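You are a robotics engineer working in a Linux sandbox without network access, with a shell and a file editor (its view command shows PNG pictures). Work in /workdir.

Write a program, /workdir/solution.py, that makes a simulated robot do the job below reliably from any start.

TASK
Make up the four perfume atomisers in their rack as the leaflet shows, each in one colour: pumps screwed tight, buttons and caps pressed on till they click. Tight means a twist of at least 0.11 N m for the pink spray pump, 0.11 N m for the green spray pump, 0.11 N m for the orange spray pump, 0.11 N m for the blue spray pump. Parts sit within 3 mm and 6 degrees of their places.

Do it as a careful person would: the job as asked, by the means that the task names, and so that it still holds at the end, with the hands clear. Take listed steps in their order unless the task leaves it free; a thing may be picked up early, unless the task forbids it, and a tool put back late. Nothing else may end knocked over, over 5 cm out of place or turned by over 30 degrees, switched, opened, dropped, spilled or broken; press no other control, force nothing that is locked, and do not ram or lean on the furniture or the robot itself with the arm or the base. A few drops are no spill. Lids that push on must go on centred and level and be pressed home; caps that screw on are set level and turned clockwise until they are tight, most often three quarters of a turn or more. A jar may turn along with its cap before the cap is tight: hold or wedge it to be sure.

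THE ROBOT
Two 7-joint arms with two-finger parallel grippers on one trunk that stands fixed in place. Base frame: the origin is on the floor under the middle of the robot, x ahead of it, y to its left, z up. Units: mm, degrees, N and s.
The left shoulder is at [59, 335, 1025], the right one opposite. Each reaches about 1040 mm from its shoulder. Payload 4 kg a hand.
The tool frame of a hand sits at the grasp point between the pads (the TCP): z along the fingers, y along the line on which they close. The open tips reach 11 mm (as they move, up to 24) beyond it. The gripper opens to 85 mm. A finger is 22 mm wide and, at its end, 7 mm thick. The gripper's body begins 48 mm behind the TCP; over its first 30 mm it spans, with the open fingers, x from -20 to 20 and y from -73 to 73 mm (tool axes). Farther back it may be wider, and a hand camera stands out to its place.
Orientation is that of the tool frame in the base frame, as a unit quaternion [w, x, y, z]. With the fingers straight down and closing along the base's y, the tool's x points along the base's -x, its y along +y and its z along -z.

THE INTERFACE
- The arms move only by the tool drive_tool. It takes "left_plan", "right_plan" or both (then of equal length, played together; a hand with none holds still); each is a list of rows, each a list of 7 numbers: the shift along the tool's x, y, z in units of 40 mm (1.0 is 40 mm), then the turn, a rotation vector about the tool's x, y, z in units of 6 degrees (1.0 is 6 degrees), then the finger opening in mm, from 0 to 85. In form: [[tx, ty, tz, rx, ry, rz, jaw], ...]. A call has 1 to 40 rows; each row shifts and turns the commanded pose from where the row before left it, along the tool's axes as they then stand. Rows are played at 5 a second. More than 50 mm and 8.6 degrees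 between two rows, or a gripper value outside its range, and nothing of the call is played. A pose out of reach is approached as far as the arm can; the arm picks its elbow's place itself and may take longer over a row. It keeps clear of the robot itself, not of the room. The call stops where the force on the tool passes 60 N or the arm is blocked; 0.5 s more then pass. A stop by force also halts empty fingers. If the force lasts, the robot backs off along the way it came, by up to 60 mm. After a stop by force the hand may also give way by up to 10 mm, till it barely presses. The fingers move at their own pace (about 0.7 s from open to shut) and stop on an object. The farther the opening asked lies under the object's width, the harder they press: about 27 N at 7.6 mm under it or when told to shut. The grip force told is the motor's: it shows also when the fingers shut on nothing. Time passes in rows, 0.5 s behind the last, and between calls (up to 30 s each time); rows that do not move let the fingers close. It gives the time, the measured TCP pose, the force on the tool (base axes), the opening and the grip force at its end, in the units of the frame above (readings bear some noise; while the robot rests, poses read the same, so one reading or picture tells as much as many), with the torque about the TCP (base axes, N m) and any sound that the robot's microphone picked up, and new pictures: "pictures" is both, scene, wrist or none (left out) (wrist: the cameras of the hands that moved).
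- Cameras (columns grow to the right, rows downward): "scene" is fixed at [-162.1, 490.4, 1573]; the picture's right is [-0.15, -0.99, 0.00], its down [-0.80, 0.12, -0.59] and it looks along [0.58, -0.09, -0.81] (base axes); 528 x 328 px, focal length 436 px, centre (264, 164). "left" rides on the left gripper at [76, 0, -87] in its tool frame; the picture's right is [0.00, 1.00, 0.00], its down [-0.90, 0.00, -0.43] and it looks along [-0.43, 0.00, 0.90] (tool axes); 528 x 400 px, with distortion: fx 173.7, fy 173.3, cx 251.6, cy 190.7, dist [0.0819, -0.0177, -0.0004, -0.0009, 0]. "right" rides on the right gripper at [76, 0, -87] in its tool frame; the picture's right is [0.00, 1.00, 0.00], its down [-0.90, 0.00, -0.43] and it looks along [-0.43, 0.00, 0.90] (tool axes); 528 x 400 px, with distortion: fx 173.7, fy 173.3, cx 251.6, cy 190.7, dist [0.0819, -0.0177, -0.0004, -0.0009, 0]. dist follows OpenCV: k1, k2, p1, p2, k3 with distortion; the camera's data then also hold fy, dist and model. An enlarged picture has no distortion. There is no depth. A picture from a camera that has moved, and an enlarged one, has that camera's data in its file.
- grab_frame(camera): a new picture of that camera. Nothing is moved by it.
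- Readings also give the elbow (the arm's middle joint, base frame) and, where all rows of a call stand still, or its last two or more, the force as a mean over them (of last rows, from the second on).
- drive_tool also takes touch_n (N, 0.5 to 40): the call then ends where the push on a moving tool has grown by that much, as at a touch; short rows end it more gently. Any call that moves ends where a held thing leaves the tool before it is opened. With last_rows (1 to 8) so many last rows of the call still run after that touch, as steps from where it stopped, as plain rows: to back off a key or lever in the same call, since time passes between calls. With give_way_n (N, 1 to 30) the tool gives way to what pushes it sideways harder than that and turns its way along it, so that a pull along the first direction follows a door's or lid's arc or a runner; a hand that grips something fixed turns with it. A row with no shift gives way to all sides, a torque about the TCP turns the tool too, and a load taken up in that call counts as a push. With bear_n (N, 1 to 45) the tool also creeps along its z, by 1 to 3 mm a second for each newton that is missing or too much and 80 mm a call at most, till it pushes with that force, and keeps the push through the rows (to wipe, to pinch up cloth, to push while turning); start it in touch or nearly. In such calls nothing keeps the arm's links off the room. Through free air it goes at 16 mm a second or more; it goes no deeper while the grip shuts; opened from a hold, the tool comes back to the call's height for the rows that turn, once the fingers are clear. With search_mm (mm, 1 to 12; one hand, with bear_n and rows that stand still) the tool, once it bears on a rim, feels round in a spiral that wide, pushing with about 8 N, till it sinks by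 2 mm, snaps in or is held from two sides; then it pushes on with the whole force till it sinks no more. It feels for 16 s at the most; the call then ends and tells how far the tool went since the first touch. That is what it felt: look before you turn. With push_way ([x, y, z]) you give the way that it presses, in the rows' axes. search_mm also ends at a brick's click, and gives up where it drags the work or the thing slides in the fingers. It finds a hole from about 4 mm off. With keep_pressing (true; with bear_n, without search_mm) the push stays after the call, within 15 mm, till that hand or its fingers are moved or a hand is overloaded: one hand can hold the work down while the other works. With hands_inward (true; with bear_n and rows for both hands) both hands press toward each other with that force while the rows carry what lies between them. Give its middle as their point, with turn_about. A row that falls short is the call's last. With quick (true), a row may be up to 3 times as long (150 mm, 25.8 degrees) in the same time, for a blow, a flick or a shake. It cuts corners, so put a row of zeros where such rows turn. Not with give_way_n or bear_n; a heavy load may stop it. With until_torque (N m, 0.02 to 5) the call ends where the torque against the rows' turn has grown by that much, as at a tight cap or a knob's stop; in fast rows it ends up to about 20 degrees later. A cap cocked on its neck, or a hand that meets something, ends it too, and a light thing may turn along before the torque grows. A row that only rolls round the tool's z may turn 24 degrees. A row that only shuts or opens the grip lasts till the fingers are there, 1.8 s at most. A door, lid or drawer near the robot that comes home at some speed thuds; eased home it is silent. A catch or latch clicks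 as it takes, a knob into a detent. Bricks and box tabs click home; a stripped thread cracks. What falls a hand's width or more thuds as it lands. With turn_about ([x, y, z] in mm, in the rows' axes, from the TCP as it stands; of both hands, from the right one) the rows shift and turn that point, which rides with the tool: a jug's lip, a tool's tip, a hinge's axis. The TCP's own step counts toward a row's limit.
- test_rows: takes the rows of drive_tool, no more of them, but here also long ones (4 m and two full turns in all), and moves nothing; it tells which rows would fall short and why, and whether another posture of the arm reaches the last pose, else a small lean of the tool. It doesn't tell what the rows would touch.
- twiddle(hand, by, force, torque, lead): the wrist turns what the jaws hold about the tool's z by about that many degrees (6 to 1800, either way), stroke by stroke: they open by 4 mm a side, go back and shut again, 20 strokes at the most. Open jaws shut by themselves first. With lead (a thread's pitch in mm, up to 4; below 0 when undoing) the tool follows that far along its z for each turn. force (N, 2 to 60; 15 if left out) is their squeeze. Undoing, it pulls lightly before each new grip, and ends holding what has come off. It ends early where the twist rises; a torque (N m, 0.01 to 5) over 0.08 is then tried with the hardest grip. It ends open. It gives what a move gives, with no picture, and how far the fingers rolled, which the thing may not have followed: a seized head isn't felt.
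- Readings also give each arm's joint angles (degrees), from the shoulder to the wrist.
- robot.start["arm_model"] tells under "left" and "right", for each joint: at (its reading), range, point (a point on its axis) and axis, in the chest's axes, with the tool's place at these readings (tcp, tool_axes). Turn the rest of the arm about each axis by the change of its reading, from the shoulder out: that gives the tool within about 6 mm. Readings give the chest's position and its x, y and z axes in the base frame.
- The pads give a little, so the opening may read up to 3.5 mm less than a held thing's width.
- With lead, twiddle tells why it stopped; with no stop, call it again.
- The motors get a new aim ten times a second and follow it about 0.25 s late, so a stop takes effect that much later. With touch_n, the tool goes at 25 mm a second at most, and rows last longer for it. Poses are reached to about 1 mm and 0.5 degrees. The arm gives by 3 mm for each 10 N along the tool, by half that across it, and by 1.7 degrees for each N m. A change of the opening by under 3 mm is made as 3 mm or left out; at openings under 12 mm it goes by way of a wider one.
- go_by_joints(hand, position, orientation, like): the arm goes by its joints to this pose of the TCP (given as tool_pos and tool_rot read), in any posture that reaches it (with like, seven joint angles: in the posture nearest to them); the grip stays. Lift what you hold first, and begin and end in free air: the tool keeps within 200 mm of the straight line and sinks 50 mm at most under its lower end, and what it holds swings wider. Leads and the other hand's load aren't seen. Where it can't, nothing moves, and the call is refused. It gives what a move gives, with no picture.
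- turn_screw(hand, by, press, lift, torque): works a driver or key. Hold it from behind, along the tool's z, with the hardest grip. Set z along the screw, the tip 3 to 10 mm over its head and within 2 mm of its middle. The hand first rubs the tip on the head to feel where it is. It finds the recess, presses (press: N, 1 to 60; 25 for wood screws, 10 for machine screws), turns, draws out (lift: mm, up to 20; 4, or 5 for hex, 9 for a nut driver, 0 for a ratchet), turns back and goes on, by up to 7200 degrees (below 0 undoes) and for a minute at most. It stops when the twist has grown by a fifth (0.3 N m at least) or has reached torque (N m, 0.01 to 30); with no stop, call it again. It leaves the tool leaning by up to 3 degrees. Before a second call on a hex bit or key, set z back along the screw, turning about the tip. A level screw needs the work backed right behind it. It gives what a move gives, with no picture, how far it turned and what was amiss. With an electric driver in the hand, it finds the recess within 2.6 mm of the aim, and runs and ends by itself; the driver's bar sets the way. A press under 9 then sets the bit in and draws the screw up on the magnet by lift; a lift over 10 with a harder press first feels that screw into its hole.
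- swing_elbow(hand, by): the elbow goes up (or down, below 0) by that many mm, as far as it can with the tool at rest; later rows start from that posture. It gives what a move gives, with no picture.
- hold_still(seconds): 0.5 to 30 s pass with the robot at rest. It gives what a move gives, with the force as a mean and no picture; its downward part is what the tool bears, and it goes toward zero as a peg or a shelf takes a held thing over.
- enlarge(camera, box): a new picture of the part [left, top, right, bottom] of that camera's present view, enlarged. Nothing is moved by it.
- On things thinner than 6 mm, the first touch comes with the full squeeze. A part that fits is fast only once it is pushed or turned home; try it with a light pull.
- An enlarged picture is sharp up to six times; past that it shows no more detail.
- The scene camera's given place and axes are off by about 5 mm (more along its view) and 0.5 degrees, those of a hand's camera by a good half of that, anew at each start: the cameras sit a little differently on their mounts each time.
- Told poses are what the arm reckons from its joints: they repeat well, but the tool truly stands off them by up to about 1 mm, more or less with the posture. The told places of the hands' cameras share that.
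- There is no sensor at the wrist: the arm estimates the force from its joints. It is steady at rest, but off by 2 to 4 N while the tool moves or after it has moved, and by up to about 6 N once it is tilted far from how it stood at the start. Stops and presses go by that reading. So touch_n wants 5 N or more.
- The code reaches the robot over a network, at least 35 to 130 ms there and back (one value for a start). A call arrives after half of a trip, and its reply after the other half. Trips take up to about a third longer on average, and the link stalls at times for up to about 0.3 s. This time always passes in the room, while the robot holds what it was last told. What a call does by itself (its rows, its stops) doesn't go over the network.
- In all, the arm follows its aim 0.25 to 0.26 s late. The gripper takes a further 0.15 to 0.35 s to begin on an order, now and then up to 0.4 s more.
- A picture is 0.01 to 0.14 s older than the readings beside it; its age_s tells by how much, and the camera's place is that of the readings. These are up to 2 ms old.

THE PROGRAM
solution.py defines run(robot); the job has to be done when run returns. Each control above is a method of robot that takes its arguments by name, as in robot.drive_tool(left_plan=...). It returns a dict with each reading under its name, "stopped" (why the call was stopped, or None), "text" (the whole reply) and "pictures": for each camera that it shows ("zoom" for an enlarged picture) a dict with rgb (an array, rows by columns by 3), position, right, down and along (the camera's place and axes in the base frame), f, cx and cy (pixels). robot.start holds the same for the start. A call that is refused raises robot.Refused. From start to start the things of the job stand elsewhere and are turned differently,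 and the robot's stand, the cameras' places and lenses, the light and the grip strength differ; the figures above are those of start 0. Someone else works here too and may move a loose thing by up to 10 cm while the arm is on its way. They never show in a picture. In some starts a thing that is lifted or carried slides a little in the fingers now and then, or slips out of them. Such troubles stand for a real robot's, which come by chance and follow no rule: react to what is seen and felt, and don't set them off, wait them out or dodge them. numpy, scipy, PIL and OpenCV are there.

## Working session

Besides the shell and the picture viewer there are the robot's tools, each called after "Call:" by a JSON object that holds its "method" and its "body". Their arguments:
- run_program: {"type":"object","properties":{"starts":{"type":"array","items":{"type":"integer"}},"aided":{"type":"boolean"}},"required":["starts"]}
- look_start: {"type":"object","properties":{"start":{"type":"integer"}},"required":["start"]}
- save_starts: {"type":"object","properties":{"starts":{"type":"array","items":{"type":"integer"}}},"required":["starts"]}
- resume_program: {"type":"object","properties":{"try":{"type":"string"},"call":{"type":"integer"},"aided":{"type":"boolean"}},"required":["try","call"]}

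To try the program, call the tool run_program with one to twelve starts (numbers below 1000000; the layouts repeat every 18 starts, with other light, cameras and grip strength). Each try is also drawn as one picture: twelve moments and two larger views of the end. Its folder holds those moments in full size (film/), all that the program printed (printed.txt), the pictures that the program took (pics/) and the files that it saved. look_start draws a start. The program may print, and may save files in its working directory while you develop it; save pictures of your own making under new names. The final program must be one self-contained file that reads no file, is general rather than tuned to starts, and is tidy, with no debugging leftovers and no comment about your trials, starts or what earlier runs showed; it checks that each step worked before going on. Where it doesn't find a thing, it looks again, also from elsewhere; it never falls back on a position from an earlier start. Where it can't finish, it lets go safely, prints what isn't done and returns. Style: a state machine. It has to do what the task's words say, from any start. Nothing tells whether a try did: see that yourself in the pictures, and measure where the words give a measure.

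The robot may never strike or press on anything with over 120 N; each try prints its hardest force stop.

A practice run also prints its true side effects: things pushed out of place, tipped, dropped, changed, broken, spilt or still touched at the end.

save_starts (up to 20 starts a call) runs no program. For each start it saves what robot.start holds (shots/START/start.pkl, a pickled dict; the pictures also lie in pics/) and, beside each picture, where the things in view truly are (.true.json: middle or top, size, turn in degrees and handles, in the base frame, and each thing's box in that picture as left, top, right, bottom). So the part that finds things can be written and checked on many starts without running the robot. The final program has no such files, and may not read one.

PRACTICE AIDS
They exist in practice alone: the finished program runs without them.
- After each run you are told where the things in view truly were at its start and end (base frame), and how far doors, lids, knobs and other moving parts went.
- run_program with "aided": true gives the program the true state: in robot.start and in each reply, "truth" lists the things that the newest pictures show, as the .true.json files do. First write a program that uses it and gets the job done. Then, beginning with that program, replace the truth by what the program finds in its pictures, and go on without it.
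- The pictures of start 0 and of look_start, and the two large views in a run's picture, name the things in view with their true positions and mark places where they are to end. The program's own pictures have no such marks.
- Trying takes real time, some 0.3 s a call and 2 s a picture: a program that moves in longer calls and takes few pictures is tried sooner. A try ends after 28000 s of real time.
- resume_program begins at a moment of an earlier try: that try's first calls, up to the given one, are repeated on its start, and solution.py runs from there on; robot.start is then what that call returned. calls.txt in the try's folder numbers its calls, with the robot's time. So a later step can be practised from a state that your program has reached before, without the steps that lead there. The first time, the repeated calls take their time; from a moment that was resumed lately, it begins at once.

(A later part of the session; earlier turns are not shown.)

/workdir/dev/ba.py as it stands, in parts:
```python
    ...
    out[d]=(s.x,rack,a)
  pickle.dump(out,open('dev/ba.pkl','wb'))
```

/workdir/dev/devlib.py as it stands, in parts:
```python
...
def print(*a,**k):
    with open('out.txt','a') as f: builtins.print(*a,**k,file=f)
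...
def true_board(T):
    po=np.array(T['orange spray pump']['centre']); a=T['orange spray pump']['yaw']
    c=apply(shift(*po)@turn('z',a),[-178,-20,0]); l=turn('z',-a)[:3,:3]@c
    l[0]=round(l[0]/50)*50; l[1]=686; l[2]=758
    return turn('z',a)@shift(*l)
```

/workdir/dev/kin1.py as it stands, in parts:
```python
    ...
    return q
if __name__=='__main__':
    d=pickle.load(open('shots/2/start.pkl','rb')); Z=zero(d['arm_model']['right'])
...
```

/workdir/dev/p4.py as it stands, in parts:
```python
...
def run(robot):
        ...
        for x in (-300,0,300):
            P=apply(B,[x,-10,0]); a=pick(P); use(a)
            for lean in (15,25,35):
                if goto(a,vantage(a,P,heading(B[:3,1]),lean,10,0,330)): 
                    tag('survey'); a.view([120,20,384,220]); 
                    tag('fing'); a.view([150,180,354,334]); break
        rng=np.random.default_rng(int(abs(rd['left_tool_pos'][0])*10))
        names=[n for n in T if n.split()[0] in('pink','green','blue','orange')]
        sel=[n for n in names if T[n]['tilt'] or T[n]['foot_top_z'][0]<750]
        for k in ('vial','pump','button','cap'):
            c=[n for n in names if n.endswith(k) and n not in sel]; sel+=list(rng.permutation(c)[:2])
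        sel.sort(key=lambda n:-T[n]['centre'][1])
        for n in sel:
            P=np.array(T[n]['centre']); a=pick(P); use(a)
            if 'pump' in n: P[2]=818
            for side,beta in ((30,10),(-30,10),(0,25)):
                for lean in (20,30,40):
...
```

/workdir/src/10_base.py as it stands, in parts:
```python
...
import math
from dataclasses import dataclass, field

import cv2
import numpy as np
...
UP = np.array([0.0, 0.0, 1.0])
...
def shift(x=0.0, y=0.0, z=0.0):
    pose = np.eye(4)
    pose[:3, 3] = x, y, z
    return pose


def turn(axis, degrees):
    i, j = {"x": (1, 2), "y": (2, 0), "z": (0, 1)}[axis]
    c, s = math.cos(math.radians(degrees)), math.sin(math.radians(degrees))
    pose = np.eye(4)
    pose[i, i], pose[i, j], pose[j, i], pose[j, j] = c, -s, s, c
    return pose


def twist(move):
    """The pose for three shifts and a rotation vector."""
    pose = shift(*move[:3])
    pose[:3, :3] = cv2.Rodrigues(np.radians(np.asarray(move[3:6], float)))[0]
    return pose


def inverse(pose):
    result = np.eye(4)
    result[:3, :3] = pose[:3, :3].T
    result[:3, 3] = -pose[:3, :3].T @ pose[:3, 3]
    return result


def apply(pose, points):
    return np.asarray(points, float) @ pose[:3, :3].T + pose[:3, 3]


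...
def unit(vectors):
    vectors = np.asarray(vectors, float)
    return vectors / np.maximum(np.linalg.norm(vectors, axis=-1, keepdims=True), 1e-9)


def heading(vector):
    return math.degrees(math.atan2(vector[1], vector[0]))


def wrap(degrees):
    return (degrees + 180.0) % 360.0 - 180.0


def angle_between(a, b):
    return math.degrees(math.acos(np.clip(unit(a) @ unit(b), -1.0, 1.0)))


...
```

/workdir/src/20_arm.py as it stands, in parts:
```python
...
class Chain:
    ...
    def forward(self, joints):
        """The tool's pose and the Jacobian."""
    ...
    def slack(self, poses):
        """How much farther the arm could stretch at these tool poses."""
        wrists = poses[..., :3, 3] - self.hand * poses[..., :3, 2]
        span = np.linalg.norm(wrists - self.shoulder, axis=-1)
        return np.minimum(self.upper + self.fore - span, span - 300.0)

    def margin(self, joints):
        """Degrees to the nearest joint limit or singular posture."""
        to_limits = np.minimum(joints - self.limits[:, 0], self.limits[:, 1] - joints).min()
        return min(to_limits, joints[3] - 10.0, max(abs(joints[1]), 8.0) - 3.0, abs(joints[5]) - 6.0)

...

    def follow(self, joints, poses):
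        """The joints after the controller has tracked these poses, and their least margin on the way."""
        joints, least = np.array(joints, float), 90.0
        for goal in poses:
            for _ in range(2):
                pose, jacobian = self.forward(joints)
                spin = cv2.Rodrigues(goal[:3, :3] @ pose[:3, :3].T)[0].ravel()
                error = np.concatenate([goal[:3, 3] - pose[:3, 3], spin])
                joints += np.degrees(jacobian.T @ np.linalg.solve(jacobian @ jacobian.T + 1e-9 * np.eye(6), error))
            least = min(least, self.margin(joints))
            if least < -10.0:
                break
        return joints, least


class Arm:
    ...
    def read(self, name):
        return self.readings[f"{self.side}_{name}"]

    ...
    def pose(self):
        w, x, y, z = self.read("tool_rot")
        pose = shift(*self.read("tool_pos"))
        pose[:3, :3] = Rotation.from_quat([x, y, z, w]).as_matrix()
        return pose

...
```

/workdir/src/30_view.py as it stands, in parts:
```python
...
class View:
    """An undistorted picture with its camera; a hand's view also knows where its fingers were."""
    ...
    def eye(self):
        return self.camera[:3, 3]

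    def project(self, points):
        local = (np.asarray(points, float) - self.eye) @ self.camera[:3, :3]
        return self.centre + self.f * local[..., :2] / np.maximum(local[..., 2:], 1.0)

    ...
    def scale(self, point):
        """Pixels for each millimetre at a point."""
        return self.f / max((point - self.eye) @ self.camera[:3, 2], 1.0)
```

View /workdir/dev/a.png

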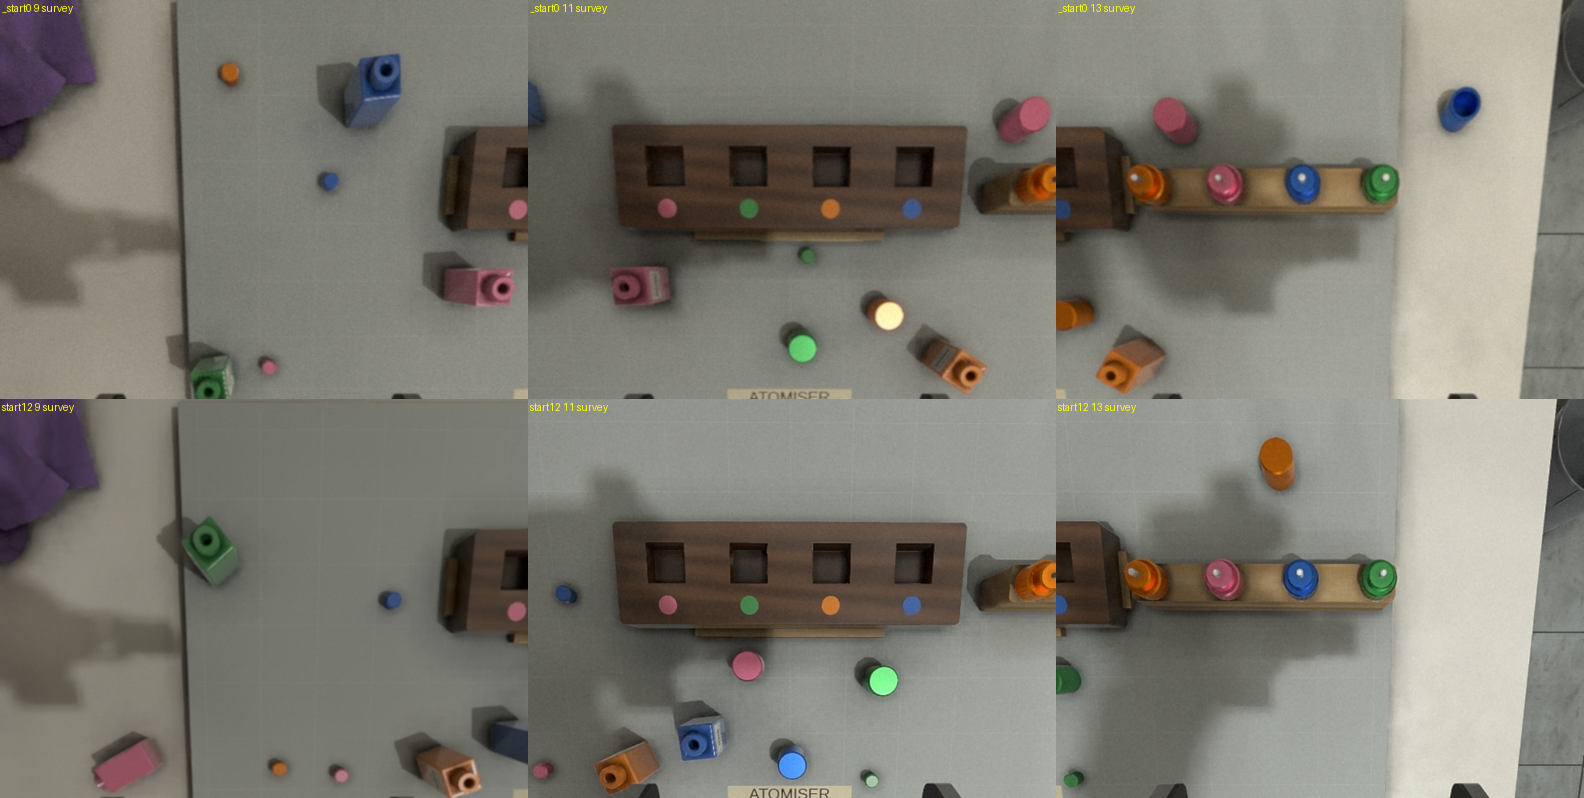

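View /workdir/dev/b.png

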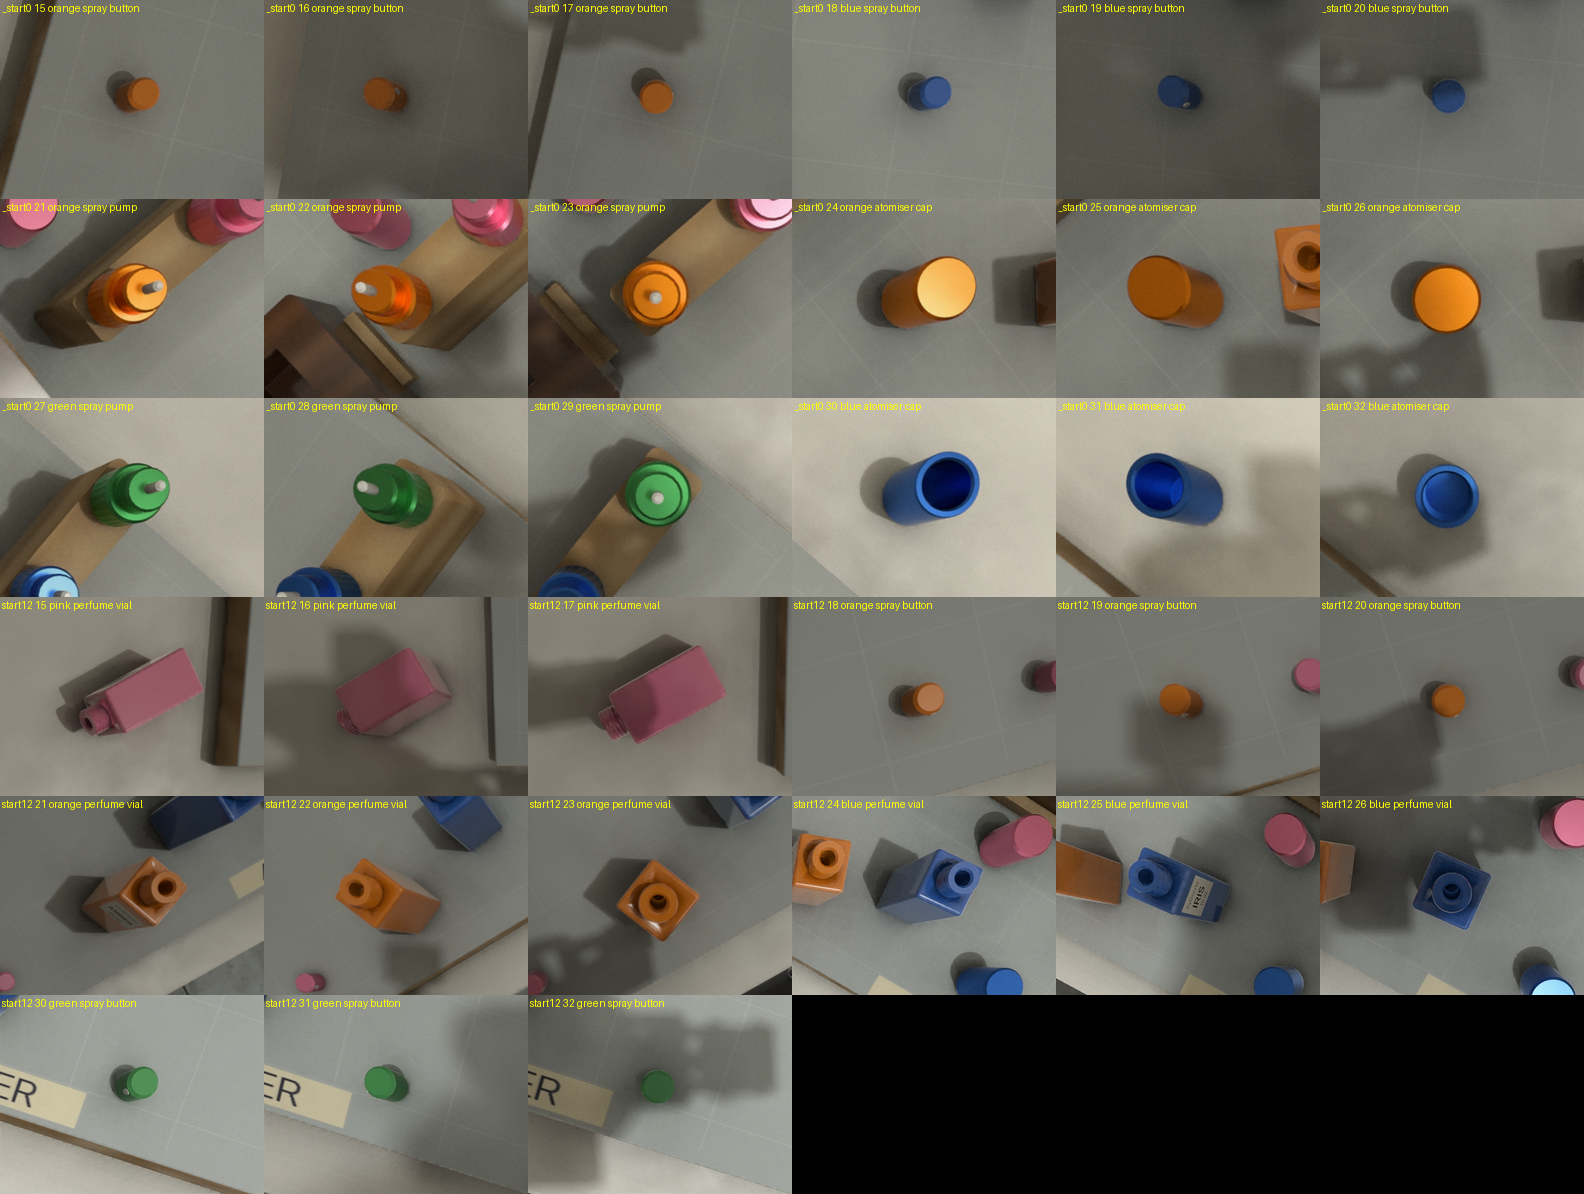

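```bash
cd /workdir; cat > src/25_shapes.py <<'E'
# ---------------------------------------------------------------- shapes

@dataclass
class Solid:
    """A prism along z with a rounded rectangle for its section and bevelled ends."""

    half_x: float
    half_y: float
    corner: float
    bottom: float
    top: float
    bevel: float = 0.0
    coloured: bool = True

    def __post_init__(self):
        angles = np.radians(np.arange(0, 360, 10) + 5.0)
        outward = np.column_stack([np.cos(angles), np.sin(angles)])
        core = np.sign(outward) * [self.half_x - self.corner, self.half_y - self.corner]
        rings = ((self.bottom, self.bevel), (self.bottom + self.bevel, 0.0),
                 (self.top - self.bevel, 0.0), (self.top, self.bevel))
        self.cloud = np.vstack([np.column_stack([core + outward * (self.corner - inset), np.full(len(core), z)])
                                for z, inset in rings])

    def distance(self, points):
        """Signed distance of points that are given in the solid's frame."""
        flat = np.abs(points[..., :2]) - [self.half_x - self.corner, self.half_y - self.corner]
        side = np.linalg.norm(np.maximum(flat, 0), axis=-1) + np.minimum(flat.max(axis=-1), 0) - self.corner
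        end = np.abs(points[..., 2] - (self.top + self.bottom) / 2) - (self.top - self.bottom) / 2
        return np.hypot(np.maximum(side, 0), np.maximum(end, 0)) + np.minimum(np.maximum(side, end), 0)


def cylinder(radius, bottom, top, bevel=0.0, coloured=True):
    return Solid(radius, radius, radius, bottom, top, bevel, coloured)


def block(half_x, half_y, bottom, top):
    return Solid(half_x, half_y, 0.5, bottom, top)


E
cat >> src/30_view.py <<'E'
E
python3 - <<'E'
s=open('/workdir/src/30_view.py').read().rstrip('\n')+'\n'
s+='''
    def sees(self, pixels, border=2.0):
        rows, columns = self.rgb.shape[:2]
        return np.all((pixels >= border) & (pixels <= np.array([columns, rows]) - 1 - border), axis=-1)

    def sample(self, image, pixels):
        """Bilinear samples of an image at pixels given as an n x m x 2 array."""
        pixels = np.asarray(pixels, np.float32)
        return cv2.remap(image, pixels[..., 0], pixels[..., 1], cv2.INTER_LINEAR, borderMode=cv2.BORDER_REPLICATE)

    def hull(self, points):
        return cv2.convexHull(self.project(points).astype(np.float32))[:, 0]

    def paint(self, clouds):
        """A mask of what the convex hulls of these point clouds cover."""
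        mask = np.zeros(self.rgb.shape[:2], np.uint8)
        for cloud in clouds:
            corners = np.clip(self.hull(cloud), -1e5, 1e5)
            cv2.fillConvexPoly(mask, np.round(corners * 16).astype(np.int32), 1, shift=4)
        return mask

    def outline(self, cloud, count):
        """Points on the outline of a convex cloud, and their outward normals in the picture."""
        pixels = self.project(cloud)
        order = cv2.convexHull(pixels.astype(np.float32), returnPoints=False)[:, 0]
        order = np.append(order, order[0])
        sides = np.diff(pixels[order], axis=0)
        run = np.concatenate([[0], np.cumsum(np.linalg.norm(sides, axis=1))])
        places = (np.arange(count) + 0.5) / count * run[-1]
        points = np.column_stack([np.interp(places, run, cloud[order, k]) for k in range(3)])
        normals = unit(sides[np.minimum(np.searchsorted(run, places) - 1, len(sides) - 1)]) @ [[0, -1], [1, 0]]
        return points, normals

    @cached_property
    def contrast(self):
        """Brightness and two colour differences, on a scale on which shade counts for little."""
        level = np.log(cv2.GaussianBlur(self.rgb, (0, 0), 0.7) + 20.0)
        return level @ np.array([[0.2, 0.7, 0.4], [0.2, -0.7, 0.4], [0.2, 0.0, -0.8]], np.float32)

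    def edges(self, pixels, normals, reach, image=None):
        """Along each normal, the offset of the strongest edge within `reach` pixels, and its strength."""
        offsets = np.arange(-reach - 3.0, reach + 3.01, 0.5)
        lines = pixels[:, None] + offsets[:, None] * normals[:, None]
        across = (normals @ [[0, -1], [1, 0]])[:, None]
        profile = sum(self.sample(self.contrast if image is None else image, lines + side * across)
                      for side in (-1.5, 0.0, 1.5)) / 3
        slope = gaussian_filter1d(profile, 2.0, axis=1, order=1)
        strength = np.linalg.norm(slope, axis=2) if image is None else np.maximum(-slope, 0.0)
        best = (strength * np.exp(-0.5 * (offsets / (reach + 1.0)) ** 2))[:, 5:-5].argmax(axis=1) + 5
        before, peak, after = (strength[np.arange(len(best)), best + k] for k in (-1, 0, 1))
        fine = np.clip(0.5 * (before - after) / np.minimum(before - 2 * peak + after, -1e-9), -1, 1)
        return offsets[best] + 0.5 * fine, peak


def solve_edges(view, points, normals, offsets, weights, frame, prior, spread, tolerance):
    """The small move, in `frame`, that puts model points on their edges; `prior` is the move made so far."""
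    local = apply(inverse(frame), points)
    pixels = view.project(points)
    jacobian = np.column_stack([
        ((view.project(apply(frame @ twist(0.01 * axis), local)) - pixels) * normals).sum(axis=1) / 0.01
        for axis in np.eye(6)])
    stiffness = 1.0 / np.asarray(spread, float) ** 2
    move = np.zeros(6)
    for width in (4, 2, 1, 1, 1):
        weight = weights / (1 + ((offsets - jacobian @ move) / (width * tolerance)) ** 2) / 2.0 ** 2
        move = np.linalg.solve((jacobian.T * weight) @ jacobian + np.diag(stiffness),
                               (jacobian.T * weight) @ offsets - stiffness * prior)
    return move, offsets - jacobian @ move


'''
open('/workdir/src/30_view.py','w').write(s)
s=open('/workdir/src/10_base.py').read().replace("from dataclasses import dataclass, field\n","from dataclasses import dataclass, field\nfrom functools import cached_property\n")
open('/workdir/src/10_base.py','w').write(s)

s=open('/workdir/src/20_arm.py').read()
i=s.index('    def margin('); j=s.index('    def follow(')
s=s[:i]+'''    def margin(self, joints, jacobian=None):
        """Roughly the degrees to the nearest joint limit or singular posture."""
        jacobian = self.forward(joints)[1] if jacobian is None else jacobian
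        weakest = np.linalg.svd(jacobian / np.array([[500.0]] * 3 + [[1.0]] * 3), compute_uv=False)[-1]
        return min((joints - self.limits[:, 0]).min(), (self.limits[:, 1] - joints).min(), 300.0 * weakest - 5.0)

    def postures(self, pose):
        """Approximate elbow-up joint angles for a pose, the most comfortable first."""
        if self.slack(pose) < 2.0:
            return []
        reach = pose[:3, 3] - self.hand * pose[:3, 2] - self.shoulder
        span, along = np.linalg.norm(reach), unit(reach)
        foot = (self.upper ** 2 - self.fore ** 2 + span ** 2) / (2 * span)
        above = unit(UP - along * along[2])
        found = []
        for swing in self.ELBOW_SWINGS:
            out = cv2.Rodrigues(along * math.radians(swing))[0] @ above
            elbow = along * foot + out * math.sqrt(self.upper ** 2 - foot ** 2)
            frame, angles = np.eye(3), []
            for link, sense in ((elbow, np.sign(elbow[:2] @ reach[:2])), (reach - elbow, 1), (pose[:3, 2], 1)):
                local = frame.T @ link
                angles += [heading(sense * local), sense * angle_between(local, UP)]
                frame = frame @ (turn("z", angles[-2]) @ turn("y", angles[-1]))[:3, :3]
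            angles.append(heading((frame.T @ pose[:3, :3] @ self.tool[:3, :3].T)[:, 0]))
            joints = np.array(angles) * self.signs
            margin = self.margin(joints)
            if margin > 3.0:
                found.append((min(margin, 20.0) - 0.25 * abs(swing), joints))
        return [joints for _, joints in sorted(found, key=lambda item: -item[0])]

'''+s[j:]
s=s.replace("least = min(least, self.margin(joints))","least = min(least, self.margin(joints, jacobian))")
s=s.replace("span - 300.0)","span - 330.0)")
open('/workdir/src/20_arm.py','w').write(s)
E
cat > dev/off.py <<'E'
import glob,os,pickle,sys,json
exec(''.join(open(f).read() for f in sorted(glob.glob('/workdir/src/*.py'))))
np.set_printoptions(precision=2,suppress=True,linewidth=200)
from PIL import Image,ImageDraw
class FA:
    def __init__(s,pose,gap,err): s.pose,s.gap,s.camera_error=pose,gap,np.array(err,float)
def load(d):
    L=pickle.load(open(f'/workdir/runs/{d}/log.pkl','rb'))
    if 'pic' not in L[0]:
        out=[]
        for q in L:
            if 'f' not in q or 'dist' in q: continue
            T=shift(*q['tp']);T[:3,:3]=q['tR']
            out.append(dict(pic=q,tag=q['tag'],side=q['side'],tool=T,gap=q['gap'],err=np.zeros(3),truth=q['truth'],i=len(out)+1))
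        return out
    fs=sorted(glob.glob(f'/workdir/runs/{d}/pics/*_zoom.png'),key=lambda f:int(os.path.basename(f).split('_')[0]))
    for i,q in enumerate(L): q['i']=i+1; q['file']=fs[len(fs)-len(L)+i]
    return L
def view(q,err=None):
    p=dict(q['pic'])
    if 'rgb' not in p: p['rgb']=np.array(Image.open(q['file']).convert('RGB'))
    return View(p,FA(q['tool'],q['gap'],q['err'] if err is None else err))
def truth(L): return {t['name']:t for q in L[::-1] for t in (q['truth'] or [])}
def true_board(T):
    po=np.array(T['orange spray pump']['centre']); a=T['orange spray pump']['yaw']
    c=apply(shift(*po)@turn('z',a),[-178,-20,0]); l=turn('z',-a)[:3,:3]@c
    l[0]=round(l[0]/50)*50; l[1]=686; l[2]=758
    return turn('z',a)@shift(*l)
def draw(v,pts=(),sc=1,text='',crop=None):
    im=cv2.resize(v.rgb.astype(np.uint8),None,fx=sc,fy=sc,interpolation=cv2.INTER_CUBIC)
    for P,c in pts:
        for p in P: cv2.circle(im,tuple(np.round(((p+.5)*sc-.5)*16).astype(int).tolist()),12,c,-1,cv2.LINE_AA,4)
    if crop is not None:
        c,h=crop; im=cv2.getRectSubPix(im,(2*h,2*h),tuple((np.array(c)*sc).tolist()))
    cv2.putText(im,text,(2,12),0,.4,(255,255,0),1); return im
def mont(ims,cols,f='/workdir/dev/a.png'):
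    w=max(i.shape[1] for i in ims);h=max(i.shape[0] for i in ims)
    M=Image.new('RGB',(w*cols,h*((len(ims)+cols-1)//cols)))
    for k,i in enumerate(ims): M.paste(Image.fromarray(i),(w*(k%cols),h*(k//cols)))
    M.save(f)
E
cat > dev/fing.py <<'E'
exec(open('/workdir/dev/off.py').read())
def fclouds(gap,par):
    tip,hx,cr,dy=par[:4]
    S=Solid(hx,19,cr,0,6.5); out=[]
    for sg in (1,-1):
        c=S.cloud; out.append(np.c_[c[:,0],sg*(gap/2+dy+c[:,2]),c[:,1]-19+tip])
    return out
def fedges(v,par,off,reach):
    PP=[];NN=[]
    for c in fclouds(v.gap,par):
        P,N=v.outline(apply(v.tool,c+off),120); l=apply(inverse(v.tool),P)-off
        k=((l[:,2]>par[0]-6)|((abs(l[:,1])<v.gap/2+par[3]+.1)&(l[:,0]<0)&(l[:,2]>par[0]-33)))&v.sees(v.project(P),5)
        PP.append(P[k]);NN.append(N[k])
    P=np.vstack(PP);N=np.vstack(NN)
    o,s=v.edges(v.project(P),N,reach,-v.contrast[...,0].copy())
    return P,N,o,s
def ffit(v,par):
    off=np.zeros(3); sc=v.scale(v.tool[:3,3])
    for r in (4,2.5,1.2,.6,.6):
        P,N,o,s=fedges(v,par,off,r*sc)
        m,res=solve_edges(v,P,N,o,np.minimum(s/.02,1),v.tool,np.r_[off,0,0,0],[3,3,3,1e-3,1e-3,1e-3],max(.5,r*sc/6))
        off+=m[:3]
    return off,P,N,o,s,res
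if __name__=='__main__':
    ba=pickle.load(open('dev/ba.pkl','rb')); ims=[]
    par=[11,11,5,0]
    for d in list(ba)+['007_start0','007_start12']:
        for q in load(d):
            if q['tag'] in('fing85','fing'):
                v=view(q); off,P,N,o,s,res=ffit(v,par)
                print(d,q['side'],q['gap'],-off,ba[d][0][:6] if d in ba else '',ba[d][0][2]-0+ba[d][0][8] if d in ba else '',round(np.median(abs(res)),2))
                px=v.project(P); ims.append(draw(v,[(px,(255,0,0)),(px+o[:,None]*N,(0,255,0))],3)[330:1050,:450])
    mont(ims[:4],4)
E
python3 dev/fing.py
```

```text
005_start6 right 85.2 [-3.14 -0.13  1.68] [-1.29 -0.95  0.14  0.   -0.04  0.08] 0.01158361987390416 0.17
005_start10 right 85.1 [-1.11  1.94  1.59] [-1.6   0.8  -0.58 -0.1   0.14  0.11] 2.5791283712768225 0.17
005_start17 right 85.3 [3.14 0.52 1.2 ] [ 1.84  0.89 -0.01 -0.09  0.09  0.03] 1.9896934273103584 0.13
005_start0 left 85.2 [-2.21  1.01  1.76] [-1.05  0.23  0.64 -0.15  0.01  0.  ] 0.8453845759265001 0.25
005_start3 left 85.0 [0.72 0.   4.09] [ 1.28  1.39 -0.12  0.17 -0.16  0.06] 4.657967272492642 0.11
005_start9 left 85.1 [ 0.53 -0.89 -4.17] [ 1.74 -0.08 -0.32 -0.04 -0.32  0.14] -3.957289275980114 0.26
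007_start0 left 85.2 [-2.31  1.46  1.52]   0.2
007_start0 left 85.2 [-2.01  1.74  1.68]   0.15
007_start0 left 85.2 [-2.16  1.57  1.75]   0.2
007_start12 left 85.3 [0.63 1.37 0.43]   0.37
007_start12 right 85.3 [-5.37  0.84  0.16]   0.24
007_start12 right 85.3 [-5.41  0.87  0.29]   0.28
```

View /workdir/dev/a.png

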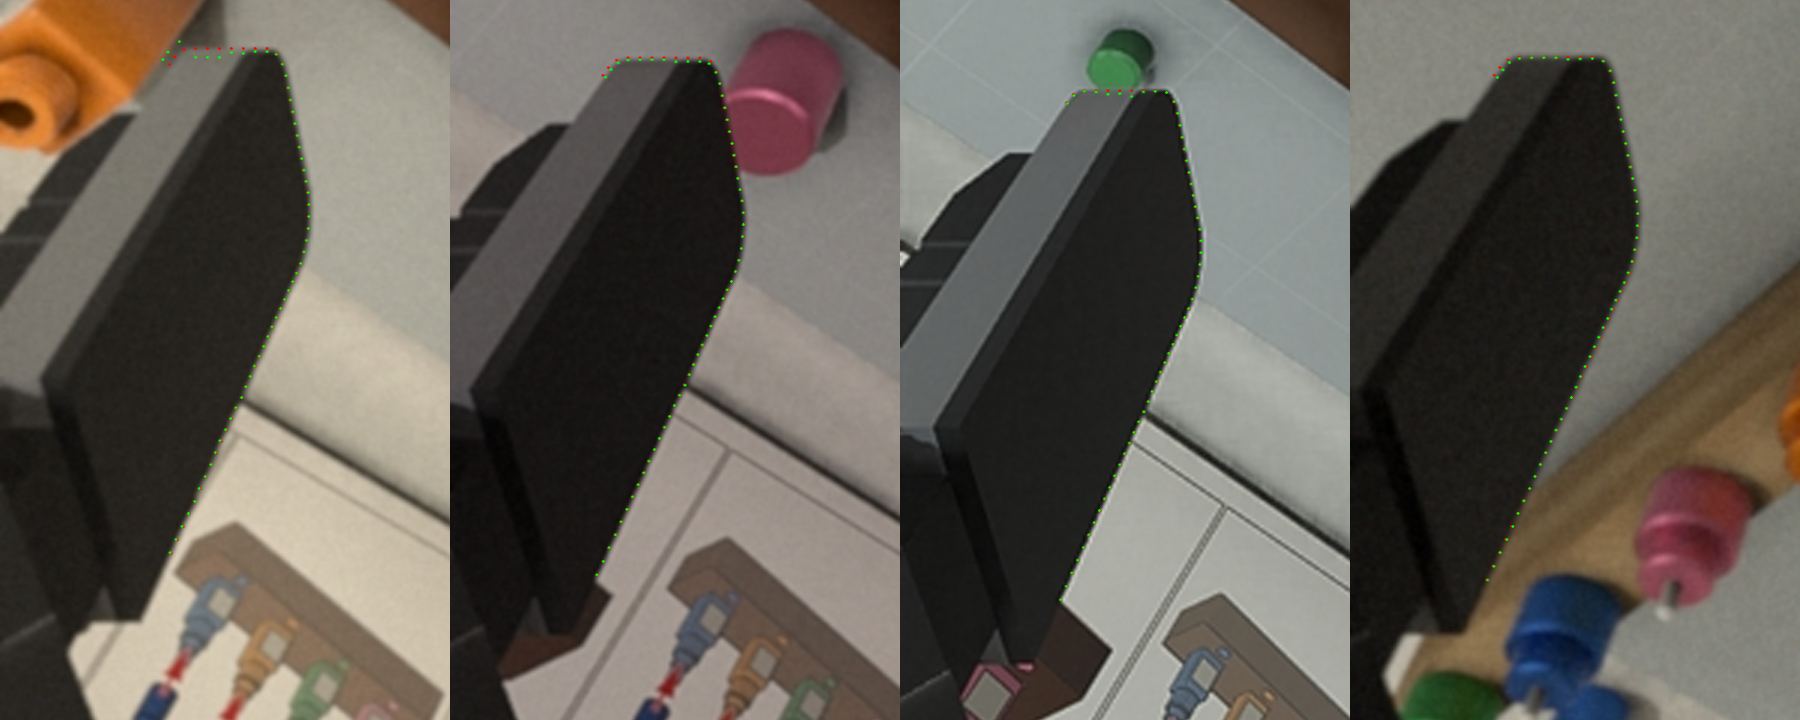

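```bash
cd /workdir; cat > dev/dims.py <<'E'
exec(open('/workdir/dev/fing.py').read().split("if __name__")[0])
def shape(kind,d):
    if kind=='vial': return [Solid(d[0],d[0],d[1],0,d[2],d[3]),cylinder(d[4],d[2],60,.3)]
    if kind=='cap': return [cylinder(d[0],0,27,d[1])]
    if kind=='button': return [cylinder(d[0],0,11,d[1])]
    if kind=='pump': return [cylinder(d[0],0,d[1],d[2]),cylinder(d[3],d[1],d[4],d[5]),cylinder(d[6],d[4],31,.4,False)]
D0={'vial':[14,2,50,1,8],'cap':[12.3,1],'button':[6.2,.7],'pump':[12.4,15,1,9,23,.5,2]}
def cont(v,S,pose,n=80):
    ez=apply(inverse(pose),v.eye)[2]
    S=sorted(S,key=lambda s:max(s.bottom-ez,ez-s.top,0)); PP=[];NN=[];H=[]
    for s in S:
        c=apply(pose,s.cloud); P,N=v.outline(c,n); px=v.project(P)
        k=v.sees(px,5)
        for h in H: k&=np.array([cv2.pointPolygonTest(h,tuple(p),True)<-1.5 for p in px.tolist()])
        H.append(v.hull(c)); PP.append(P[k]);NN.append(N[k])
    return np.vstack(PP),np.vstack(NN)
def pfit(v,S,pose,spread):
    sc=v.scale(pose[:3,3]); tot=np.zeros(6)
    for r in (3,2,1.2,.7,.5):
        P,N=cont(v,S,pose); o,s=v.edges(v.project(P),N,r*sc); F=shift(*pose[:3,3])
        m,res=solve_edges(v,P,N,o,np.minimum(s/.015,1),F,tot,spread,max(.5,r*sc/6)); tot+=m; pose=F@twist(m)@inverse(F)@pose
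    return pose,P,N,o,s,res
if __name__=='__main__':
    items=[]
    for d in ['007_start0','007_start12']:
        L=load(d);T=truth(L)
        err={s:np.median([-ffit(view(q),[11,11,5,0])[0] for q in L if q['tag']=='fing' and q['side']==s] or [[0,0,0]],axis=0) for s in('left','right')}
        for q in L:
            if q['tag'] in T and T[q['tag']]['tilt']!=90:
                t=T[q['tag']]; kind=q['tag'].split()[-1]; z=t['foot_top_z'][0]+(40 if kind=='pump' else 0)
                items.append([kind,view(q,err[q['side']]),shift(*t['centre'][:2],z)@turn('z',t['yaw']),q['tag']])
    ims=[]
    for kind in D0:
        d=np.array(D0[kind],float); I=[i for i in items if i[0]==kind]; poses=[i[2] for i in I]
        for it in range(3):
            S=shape(kind,d); obs=[]
            for k,i in enumerate(I):
                poses[k],P,N,o,s,res=pfit(i[1],S,poses[k],[5,5,.01,.001,.001,3 if kind=='vial' else .001])
                P,N=cont(i[1],S,poses[k]); o,s=i[1].edges(i[1].project(P),N,.8*i[1].scale(P[0])); obs.append((i[1].project(P)+o[:,None]*N,N,s,P))
                if it==2:
                    px=i[1].project(P); ims.append(draw(i[1],[(px,(255,0,0)),(obs[-1][0],(0,255,0))],1.2,i[3],(px.mean(0),160)))
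                    print(i[3],(poses[k]-i[2])[:3,3],round(wrap(heading(poses[k][:3,0])-heading(i[2][:3,0])),1),round(np.median(abs(res)),2))
            def res(x):
                S=shape(kind,x[:len(d)]); out=[]
                for k,(i,(E,N,s,P)) in enumerate(zip(I,obs)):
                    po=shift(*x[len(d)+2*k:len(d)+2*k+2])@poses[k]; H=[i[1].hull(apply(po,so.cloud)) for so in S]
                    D=np.array([[cv2.pointPolygonTest(h,tuple(p),True) for h in H] for p in E[::2].tolist()]); out.append(D[np.arange(len(D)),abs(D).argmin(1)]*np.minimum(s[::2]/.015,1))
                return np.r_[np.concatenate(out),(x[:len(d)]-D0[kind])*.5]
            from scipy.optimize._numdiff import approx_derivative
            r=least_squares(res,np.r_[d,np.zeros(2*len(I))],jac=lambda x:approx_derivative(res,x,abs_step=.03,method='2-point'),loss='cauchy',f_scale=.6,max_nfev=6); d=r.x[:len(d)]
        print(kind,d)
    mont(ims[::3][:10],5)
E
time python3 dev/dims.py
```

```text
orange perfume vial [0.78 1.13 0.  ] 0.5 0.34
orange perfume vial [-0.57 -1.11 -0.  ] 0.3 0.26
orange perfume vial [-0.03 -0.66 -0.  ] 0.2 0.43
blue perfume vial [-0.17  0.6  -0.  ] -0.2 0.35
blue perfume vial [ 0.43  0.38 -0.  ] 0.3 0.43
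blue perfume vial [ 0.5   0.18 -0.  ] -0.1 0.18
vial [13.67  1.94 51.44  2.11  8.61]
orange atomiser cap [-0.28  0.28 -0.  ] -0.0 0.21
orange atomiser cap [-0.11 -0.87 -0.  ] 0.0 0.62
orange atomiser cap [ 0.15  0.08 -0.  ] -0.0 0.34
blue atomiser cap [ 0.39 -0.76  0.  ] -0.0 0.44
blue atomiser cap [ 0.56 -0.44  0.  ] 0.0 0.22
blue atomiser cap [ 0.14 -0.13  0.  ] -0.0 0.38
pink atomiser cap [0.23 0.68 0.  ] 0.0 0.52
pink atomiser cap [0.59 0.43 0.  ] -0.0 0.76
pink atomiser cap [0.62 0.3  0.  ] 0.0 0.63
orange atomiser cap [-0.17  1.2  -0.  ] -0.0 0.47
orange atomiser cap [ 0.21  0.64 -0.  ] 0.0 0.4
orange atomiser cap [0.35 0.41 0.  ] -0.0 0.13
cap [12.3   0.76]
orange spray button [ 0.21 -0.51  0.  ] -0.0 0.22
orange spray button [ 0.74  0.12 -0.  ] -0.0 0.22
orange spray button [0.39 0.06 0.  ] -0.0 0.36
blue spray button [ 0.61 -0.02 -0.  ] 0.0 0.4
blue spray button [ 1.31  0.15 -0.  ] -0.0 0.4
blue spray button [0.57 0.38 0.  ] -0.0 0.45
orange spray button [ 0.32  0.49 -0.  ] -0.0 0.18
orange spray button [-0.05 -0.38 -0.  ] -0.0 0.3
orange spray button [-0.18 -0.4  -0.  ] -0.0 0.54
green spray button [0.01 0.53 0.  ] 0.0 0.3
green spray button [0.19 0.81 0.  ] -0.0 0.5
green spray button [0.05 0.29 0.  ] -0.0 0.35
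button [6.28 0.87]
orange spray pump [ 0.2   0.41 -0.  ] 0.0 0.41
orange spray pump [ 0.67 -0.61 -0.  ] -0.0 0.79
orange spray pump [ 0.25  0.09 -0.  ] -0.0 0.6
green spray pump [-0.12 -0.63 -0.  ] 0.0 0.39
green spray pump [ 0.22 -1.35 -0.  ] -0.0 0.44
green spray pump [-0.01 -0.51 -0.  ] 0.0 0.39
pink spray pump [-0.23  0.89 -0.  ] -0.0 0.48
pink spray pump [0.31 0.48 0.  ] 0.0 0.45
pink spray pump [0.11 0.4  0.  ] 0.0 0.26
green spray pump [-0.2   0.86 -0.  ] 0.0 0.31
green spray pump [0.13 0.73 0.  ] -0.0 0.35
green spray pump [0.06 0.3  0.  ] 0.0 0.26
pump [12.44 14.82  1.12  8.9  22.98  0.66  2.05]
real	0m8.101s
user	0m8.334s
sys	0m0.442s
```

View /workdir/dev/a.png

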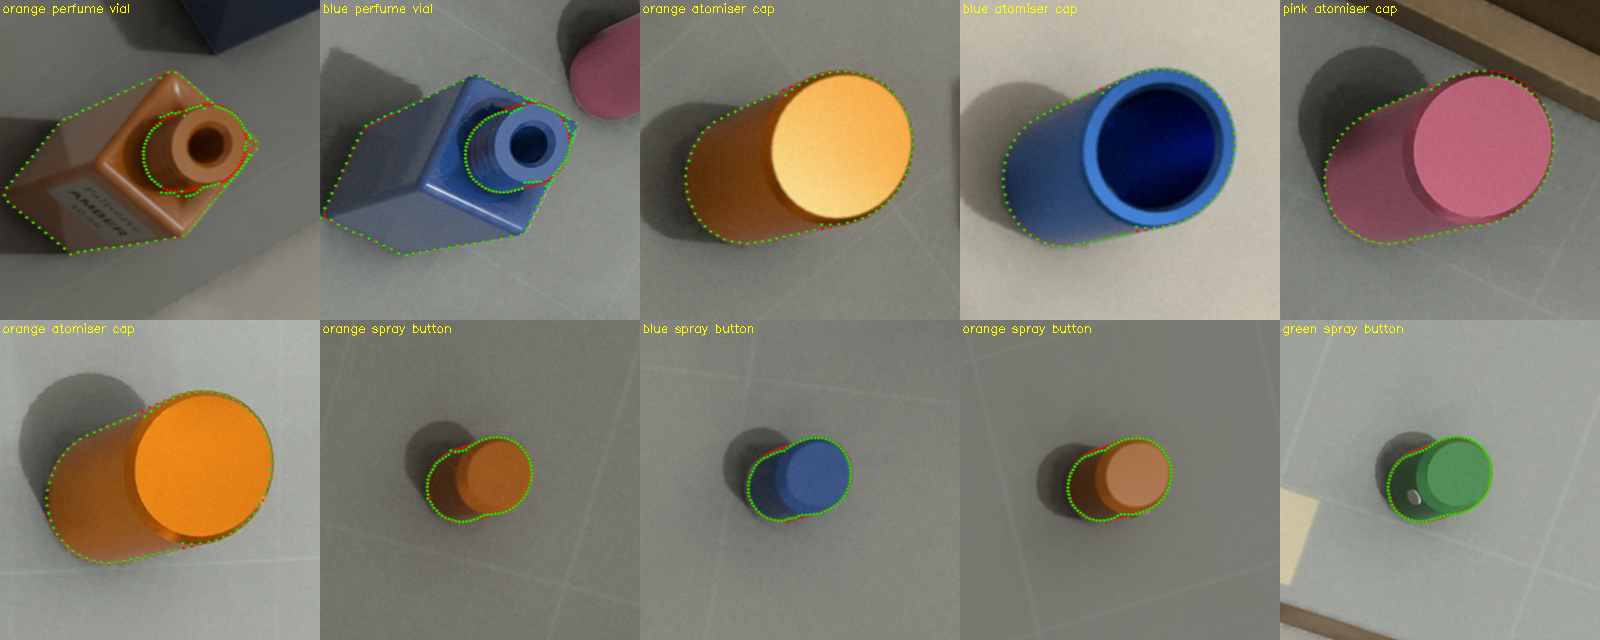

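```bash
cd /workdir; cat > dev/rect.py <<'E'
exec(open('/workdir/dev/dims.py').read().split("if __name__")[0])
def rect(v,B,z,x0,x1,y0,y1,k):
    X,Y=np.meshgrid(np.arange(x0,x1,1/k),np.arange(y1,y0,-1/k)); im=v.sample(v.rgb,v.project(apply(B,np.stack([X,Y,0*X+z],-1))))
    im=np.ascontiguousarray((255*(np.clip(im,0,255)/255)**.6).astype(np.uint8))
    for x in range(int(math.ceil(x0/10))*10,x1,10):
        cv2.line(im,(int((x-x0)*k),0),(int((x-x0)*k),8),(255,255,0)); 
        if x%20==0: cv2.putText(im,str(x),(int((x-x0)*k)-8,20),0,.35,(255,255,0))
    for y in range(int(math.ceil(y0/10))*10,y1,10): cv2.line(im,(0,int((y1-y)*k)),(8,int((y1-y)*k)),(255,255,0)); cv2.putText(im,str(y),(10,int((y1-y)*k)+4),0,.35,(255,255,0))
    return im
if __name__=='__main__':
  ims=[];dots=[];R=[]
  for d,tg in (('005_start17','roll'),('005_start10','roll'),('005_start6','roll'),('007_start12','survey'),('007_start0','survey')):
    L=load(d);T=truth(L);B=true_board(T)
    err={s:np.median([-ffit(view(q),[11,11,5,0])[0] for q in L if q['tag'] in('fing','fing85') and q['side']==s] or [[0,0,0]],axis=0) for s in('left','right')}
    for q in L:
        if not q['tag'].startswith(tg): continue
        v=view(q,err[q['side']])
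        if tg=='survey' and d.endswith('12') and q['i']>9: ims.append(rect(v,B,28 if q['i']==11 else 45,-160 if q['i']==11 else 100,160 if q['i']==11 else 420,-30,80,4.5))
        o=[]
        for x in (-96,-32,32,96):
            try:
                a,P,N,of,s,res=pfit(v,[cylinder(7,-.01,0)],B@shift(x,7,28),[5,5,.001,.001,.001,.001]); b,P2,N2,of2,s2,res2=pfit(v,[Solid(14.7,14.7,.3,-.01,0)],B@shift(x,38,28),[5,5,.001,.001,.001,.001])
            except Exception: continue
            if len(P)==80 and len(P2)==80 and np.median(abs(res))<.5:
                o.append([*((inverse(B)@a)[:2,3]-[x,0]),*(inverse(B)@(b-a)[:,3])[:2],7+np.median(of)/v.scale(P[0]),14.7+np.median(of2)/v.scale(P[0])])
        if o: print(d,q['tag'],len(o),np.median(o,axis=0)); R+=o
  print(np.median(R,axis=0)); mont(ims,1)
E
python3 dev/rect.py
```

```text
Traceback (most recent call last):
  File "/workdir/dev/rect.py", line 1, in <module>
    exec(open('/workdir/dev/dims.py').read().split("if __name__")[0])
    ~~~~^^^^^^^^^^^^^^^^^^^^^^^^^^^^^^^^^^^^^^^^^^^^^^^^^^^^^^^^^^^^^
  File "<string>", line 1
    exec(open('/workdir/dev/fing.py').read().split("
                                                   ^
SyntaxError: unterminated string literal (detected at line 1)
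```

View /workdir/dev/a.png

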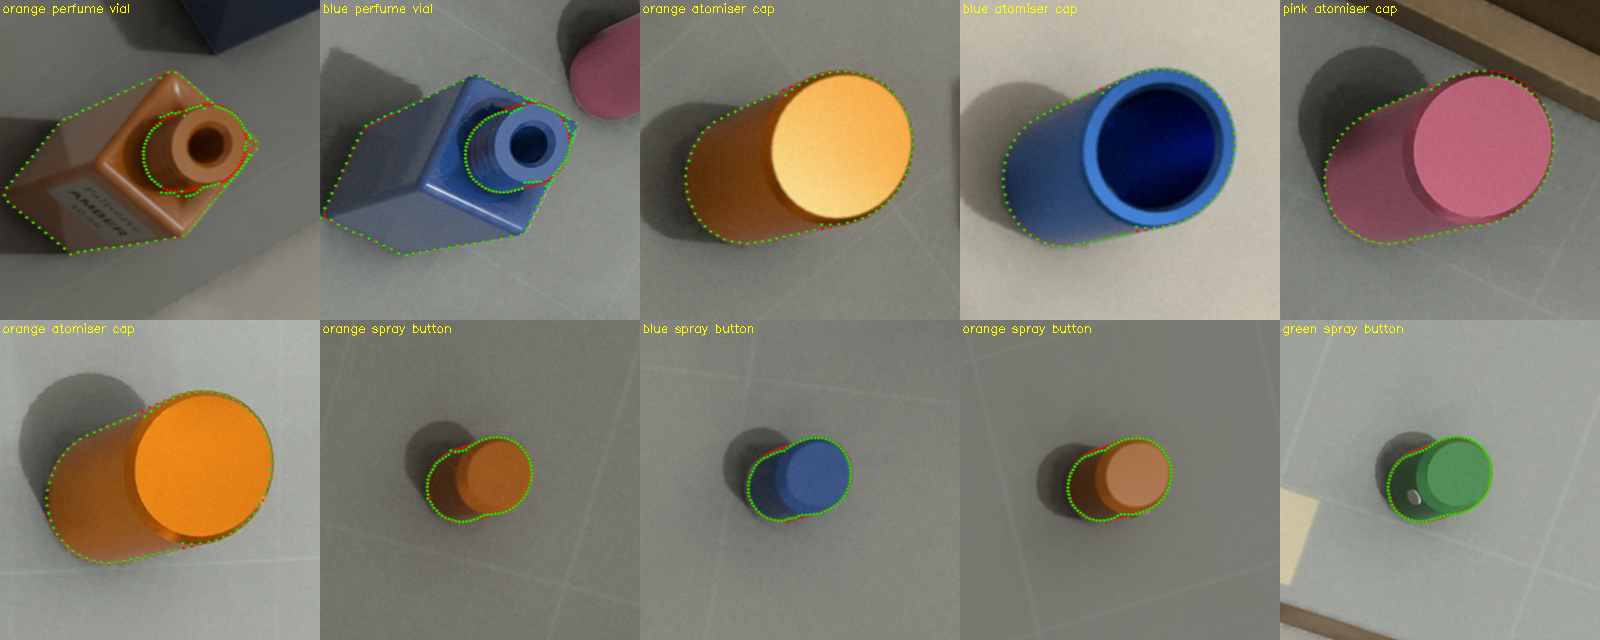

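```bash
cd /workdir; sed -i '1s/.*/exec(open("\/workdir\/dev\/dims.py").read().rsplit("if __name__",1)[0])/' dev/rect.py; python3 dev/rect.py
```

```text
005_start17 roll0 4 [ 0.52  7.12  0.16 30.77  7.16 14.47]
005_start17 roll1 3 [ 0.03  7.79  0.37 31.1   7.15 14.46]
005_start17 roll2 4 [-0.53  8.31  0.2  30.97  7.14 14.45]
005_start17 roll3 4 [-1.29  7.76  0.01 31.07  7.14 14.46]
005_start17 roll4 4 [-1.46  7.13  0.01 30.94  7.13 14.43]
005_start17 roll5 3 [-1.25  6.73 -0.22 31.06  7.19 14.5 ]
005_start17 roll6 4 [-0.38  6.29 -0.02 30.81  7.17 14.41]
005_start10 roll0 3 [-0.05  7.15 -0.01 30.95  7.24 14.25]
005_start10 roll1 2 [ 0.47  6.76  0.23 30.99  7.24 14.29]
005_start10 roll2 4 [ 1.16  6.85 -0.18 30.91  7.24 14.28]
005_start10 roll3 4 [ 1.46  7.47 -0.25 31.18  7.19 14.4 ]
005_start10 roll4 4 [ 1.71  8.42 -0.28 30.78  7.16 14.3 ]
005_start10 roll5 2 [ 1.15  8.99 -0.44 30.85  7.27 14.3 ]
005_start10 roll6 4 [ 0.44  9.05 -0.03 30.86  7.25 14.31]
005_start6 roll0 2 [-1.5   6.15 -0.38 30.74  7.27 14.15]
005_start6 roll1 2 [-1.22  4.41 -0.02 31.08  7.27 14.12]
005_start6 roll2 4 [-0.55  4.56 -0.4  30.8   7.26 14.23]
005_start6 roll3 3 [ 0.53  5.34 -0.75 31.15  7.23 14.26]
005_start6 roll4 3 [ 0.86  6.07 -0.3  30.74  7.12 14.06]
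005_start6 roll5 2 [ 0.51  7.5  -0.13 30.79  7.28 14.09]
005_start6 roll6 2 [-0.19  7.5   0.06 31.    7.28 14.07]
007_start12 survey 4 [-0.78  7.62 -0.02 30.8   7.25 14.5 ]
007_start0 survey 2 [ 0.69  7.22 -0.14 30.69  7.33 14.33]
[ 0.03  7.2  -0.05 30.93  7.22 14.34]
```

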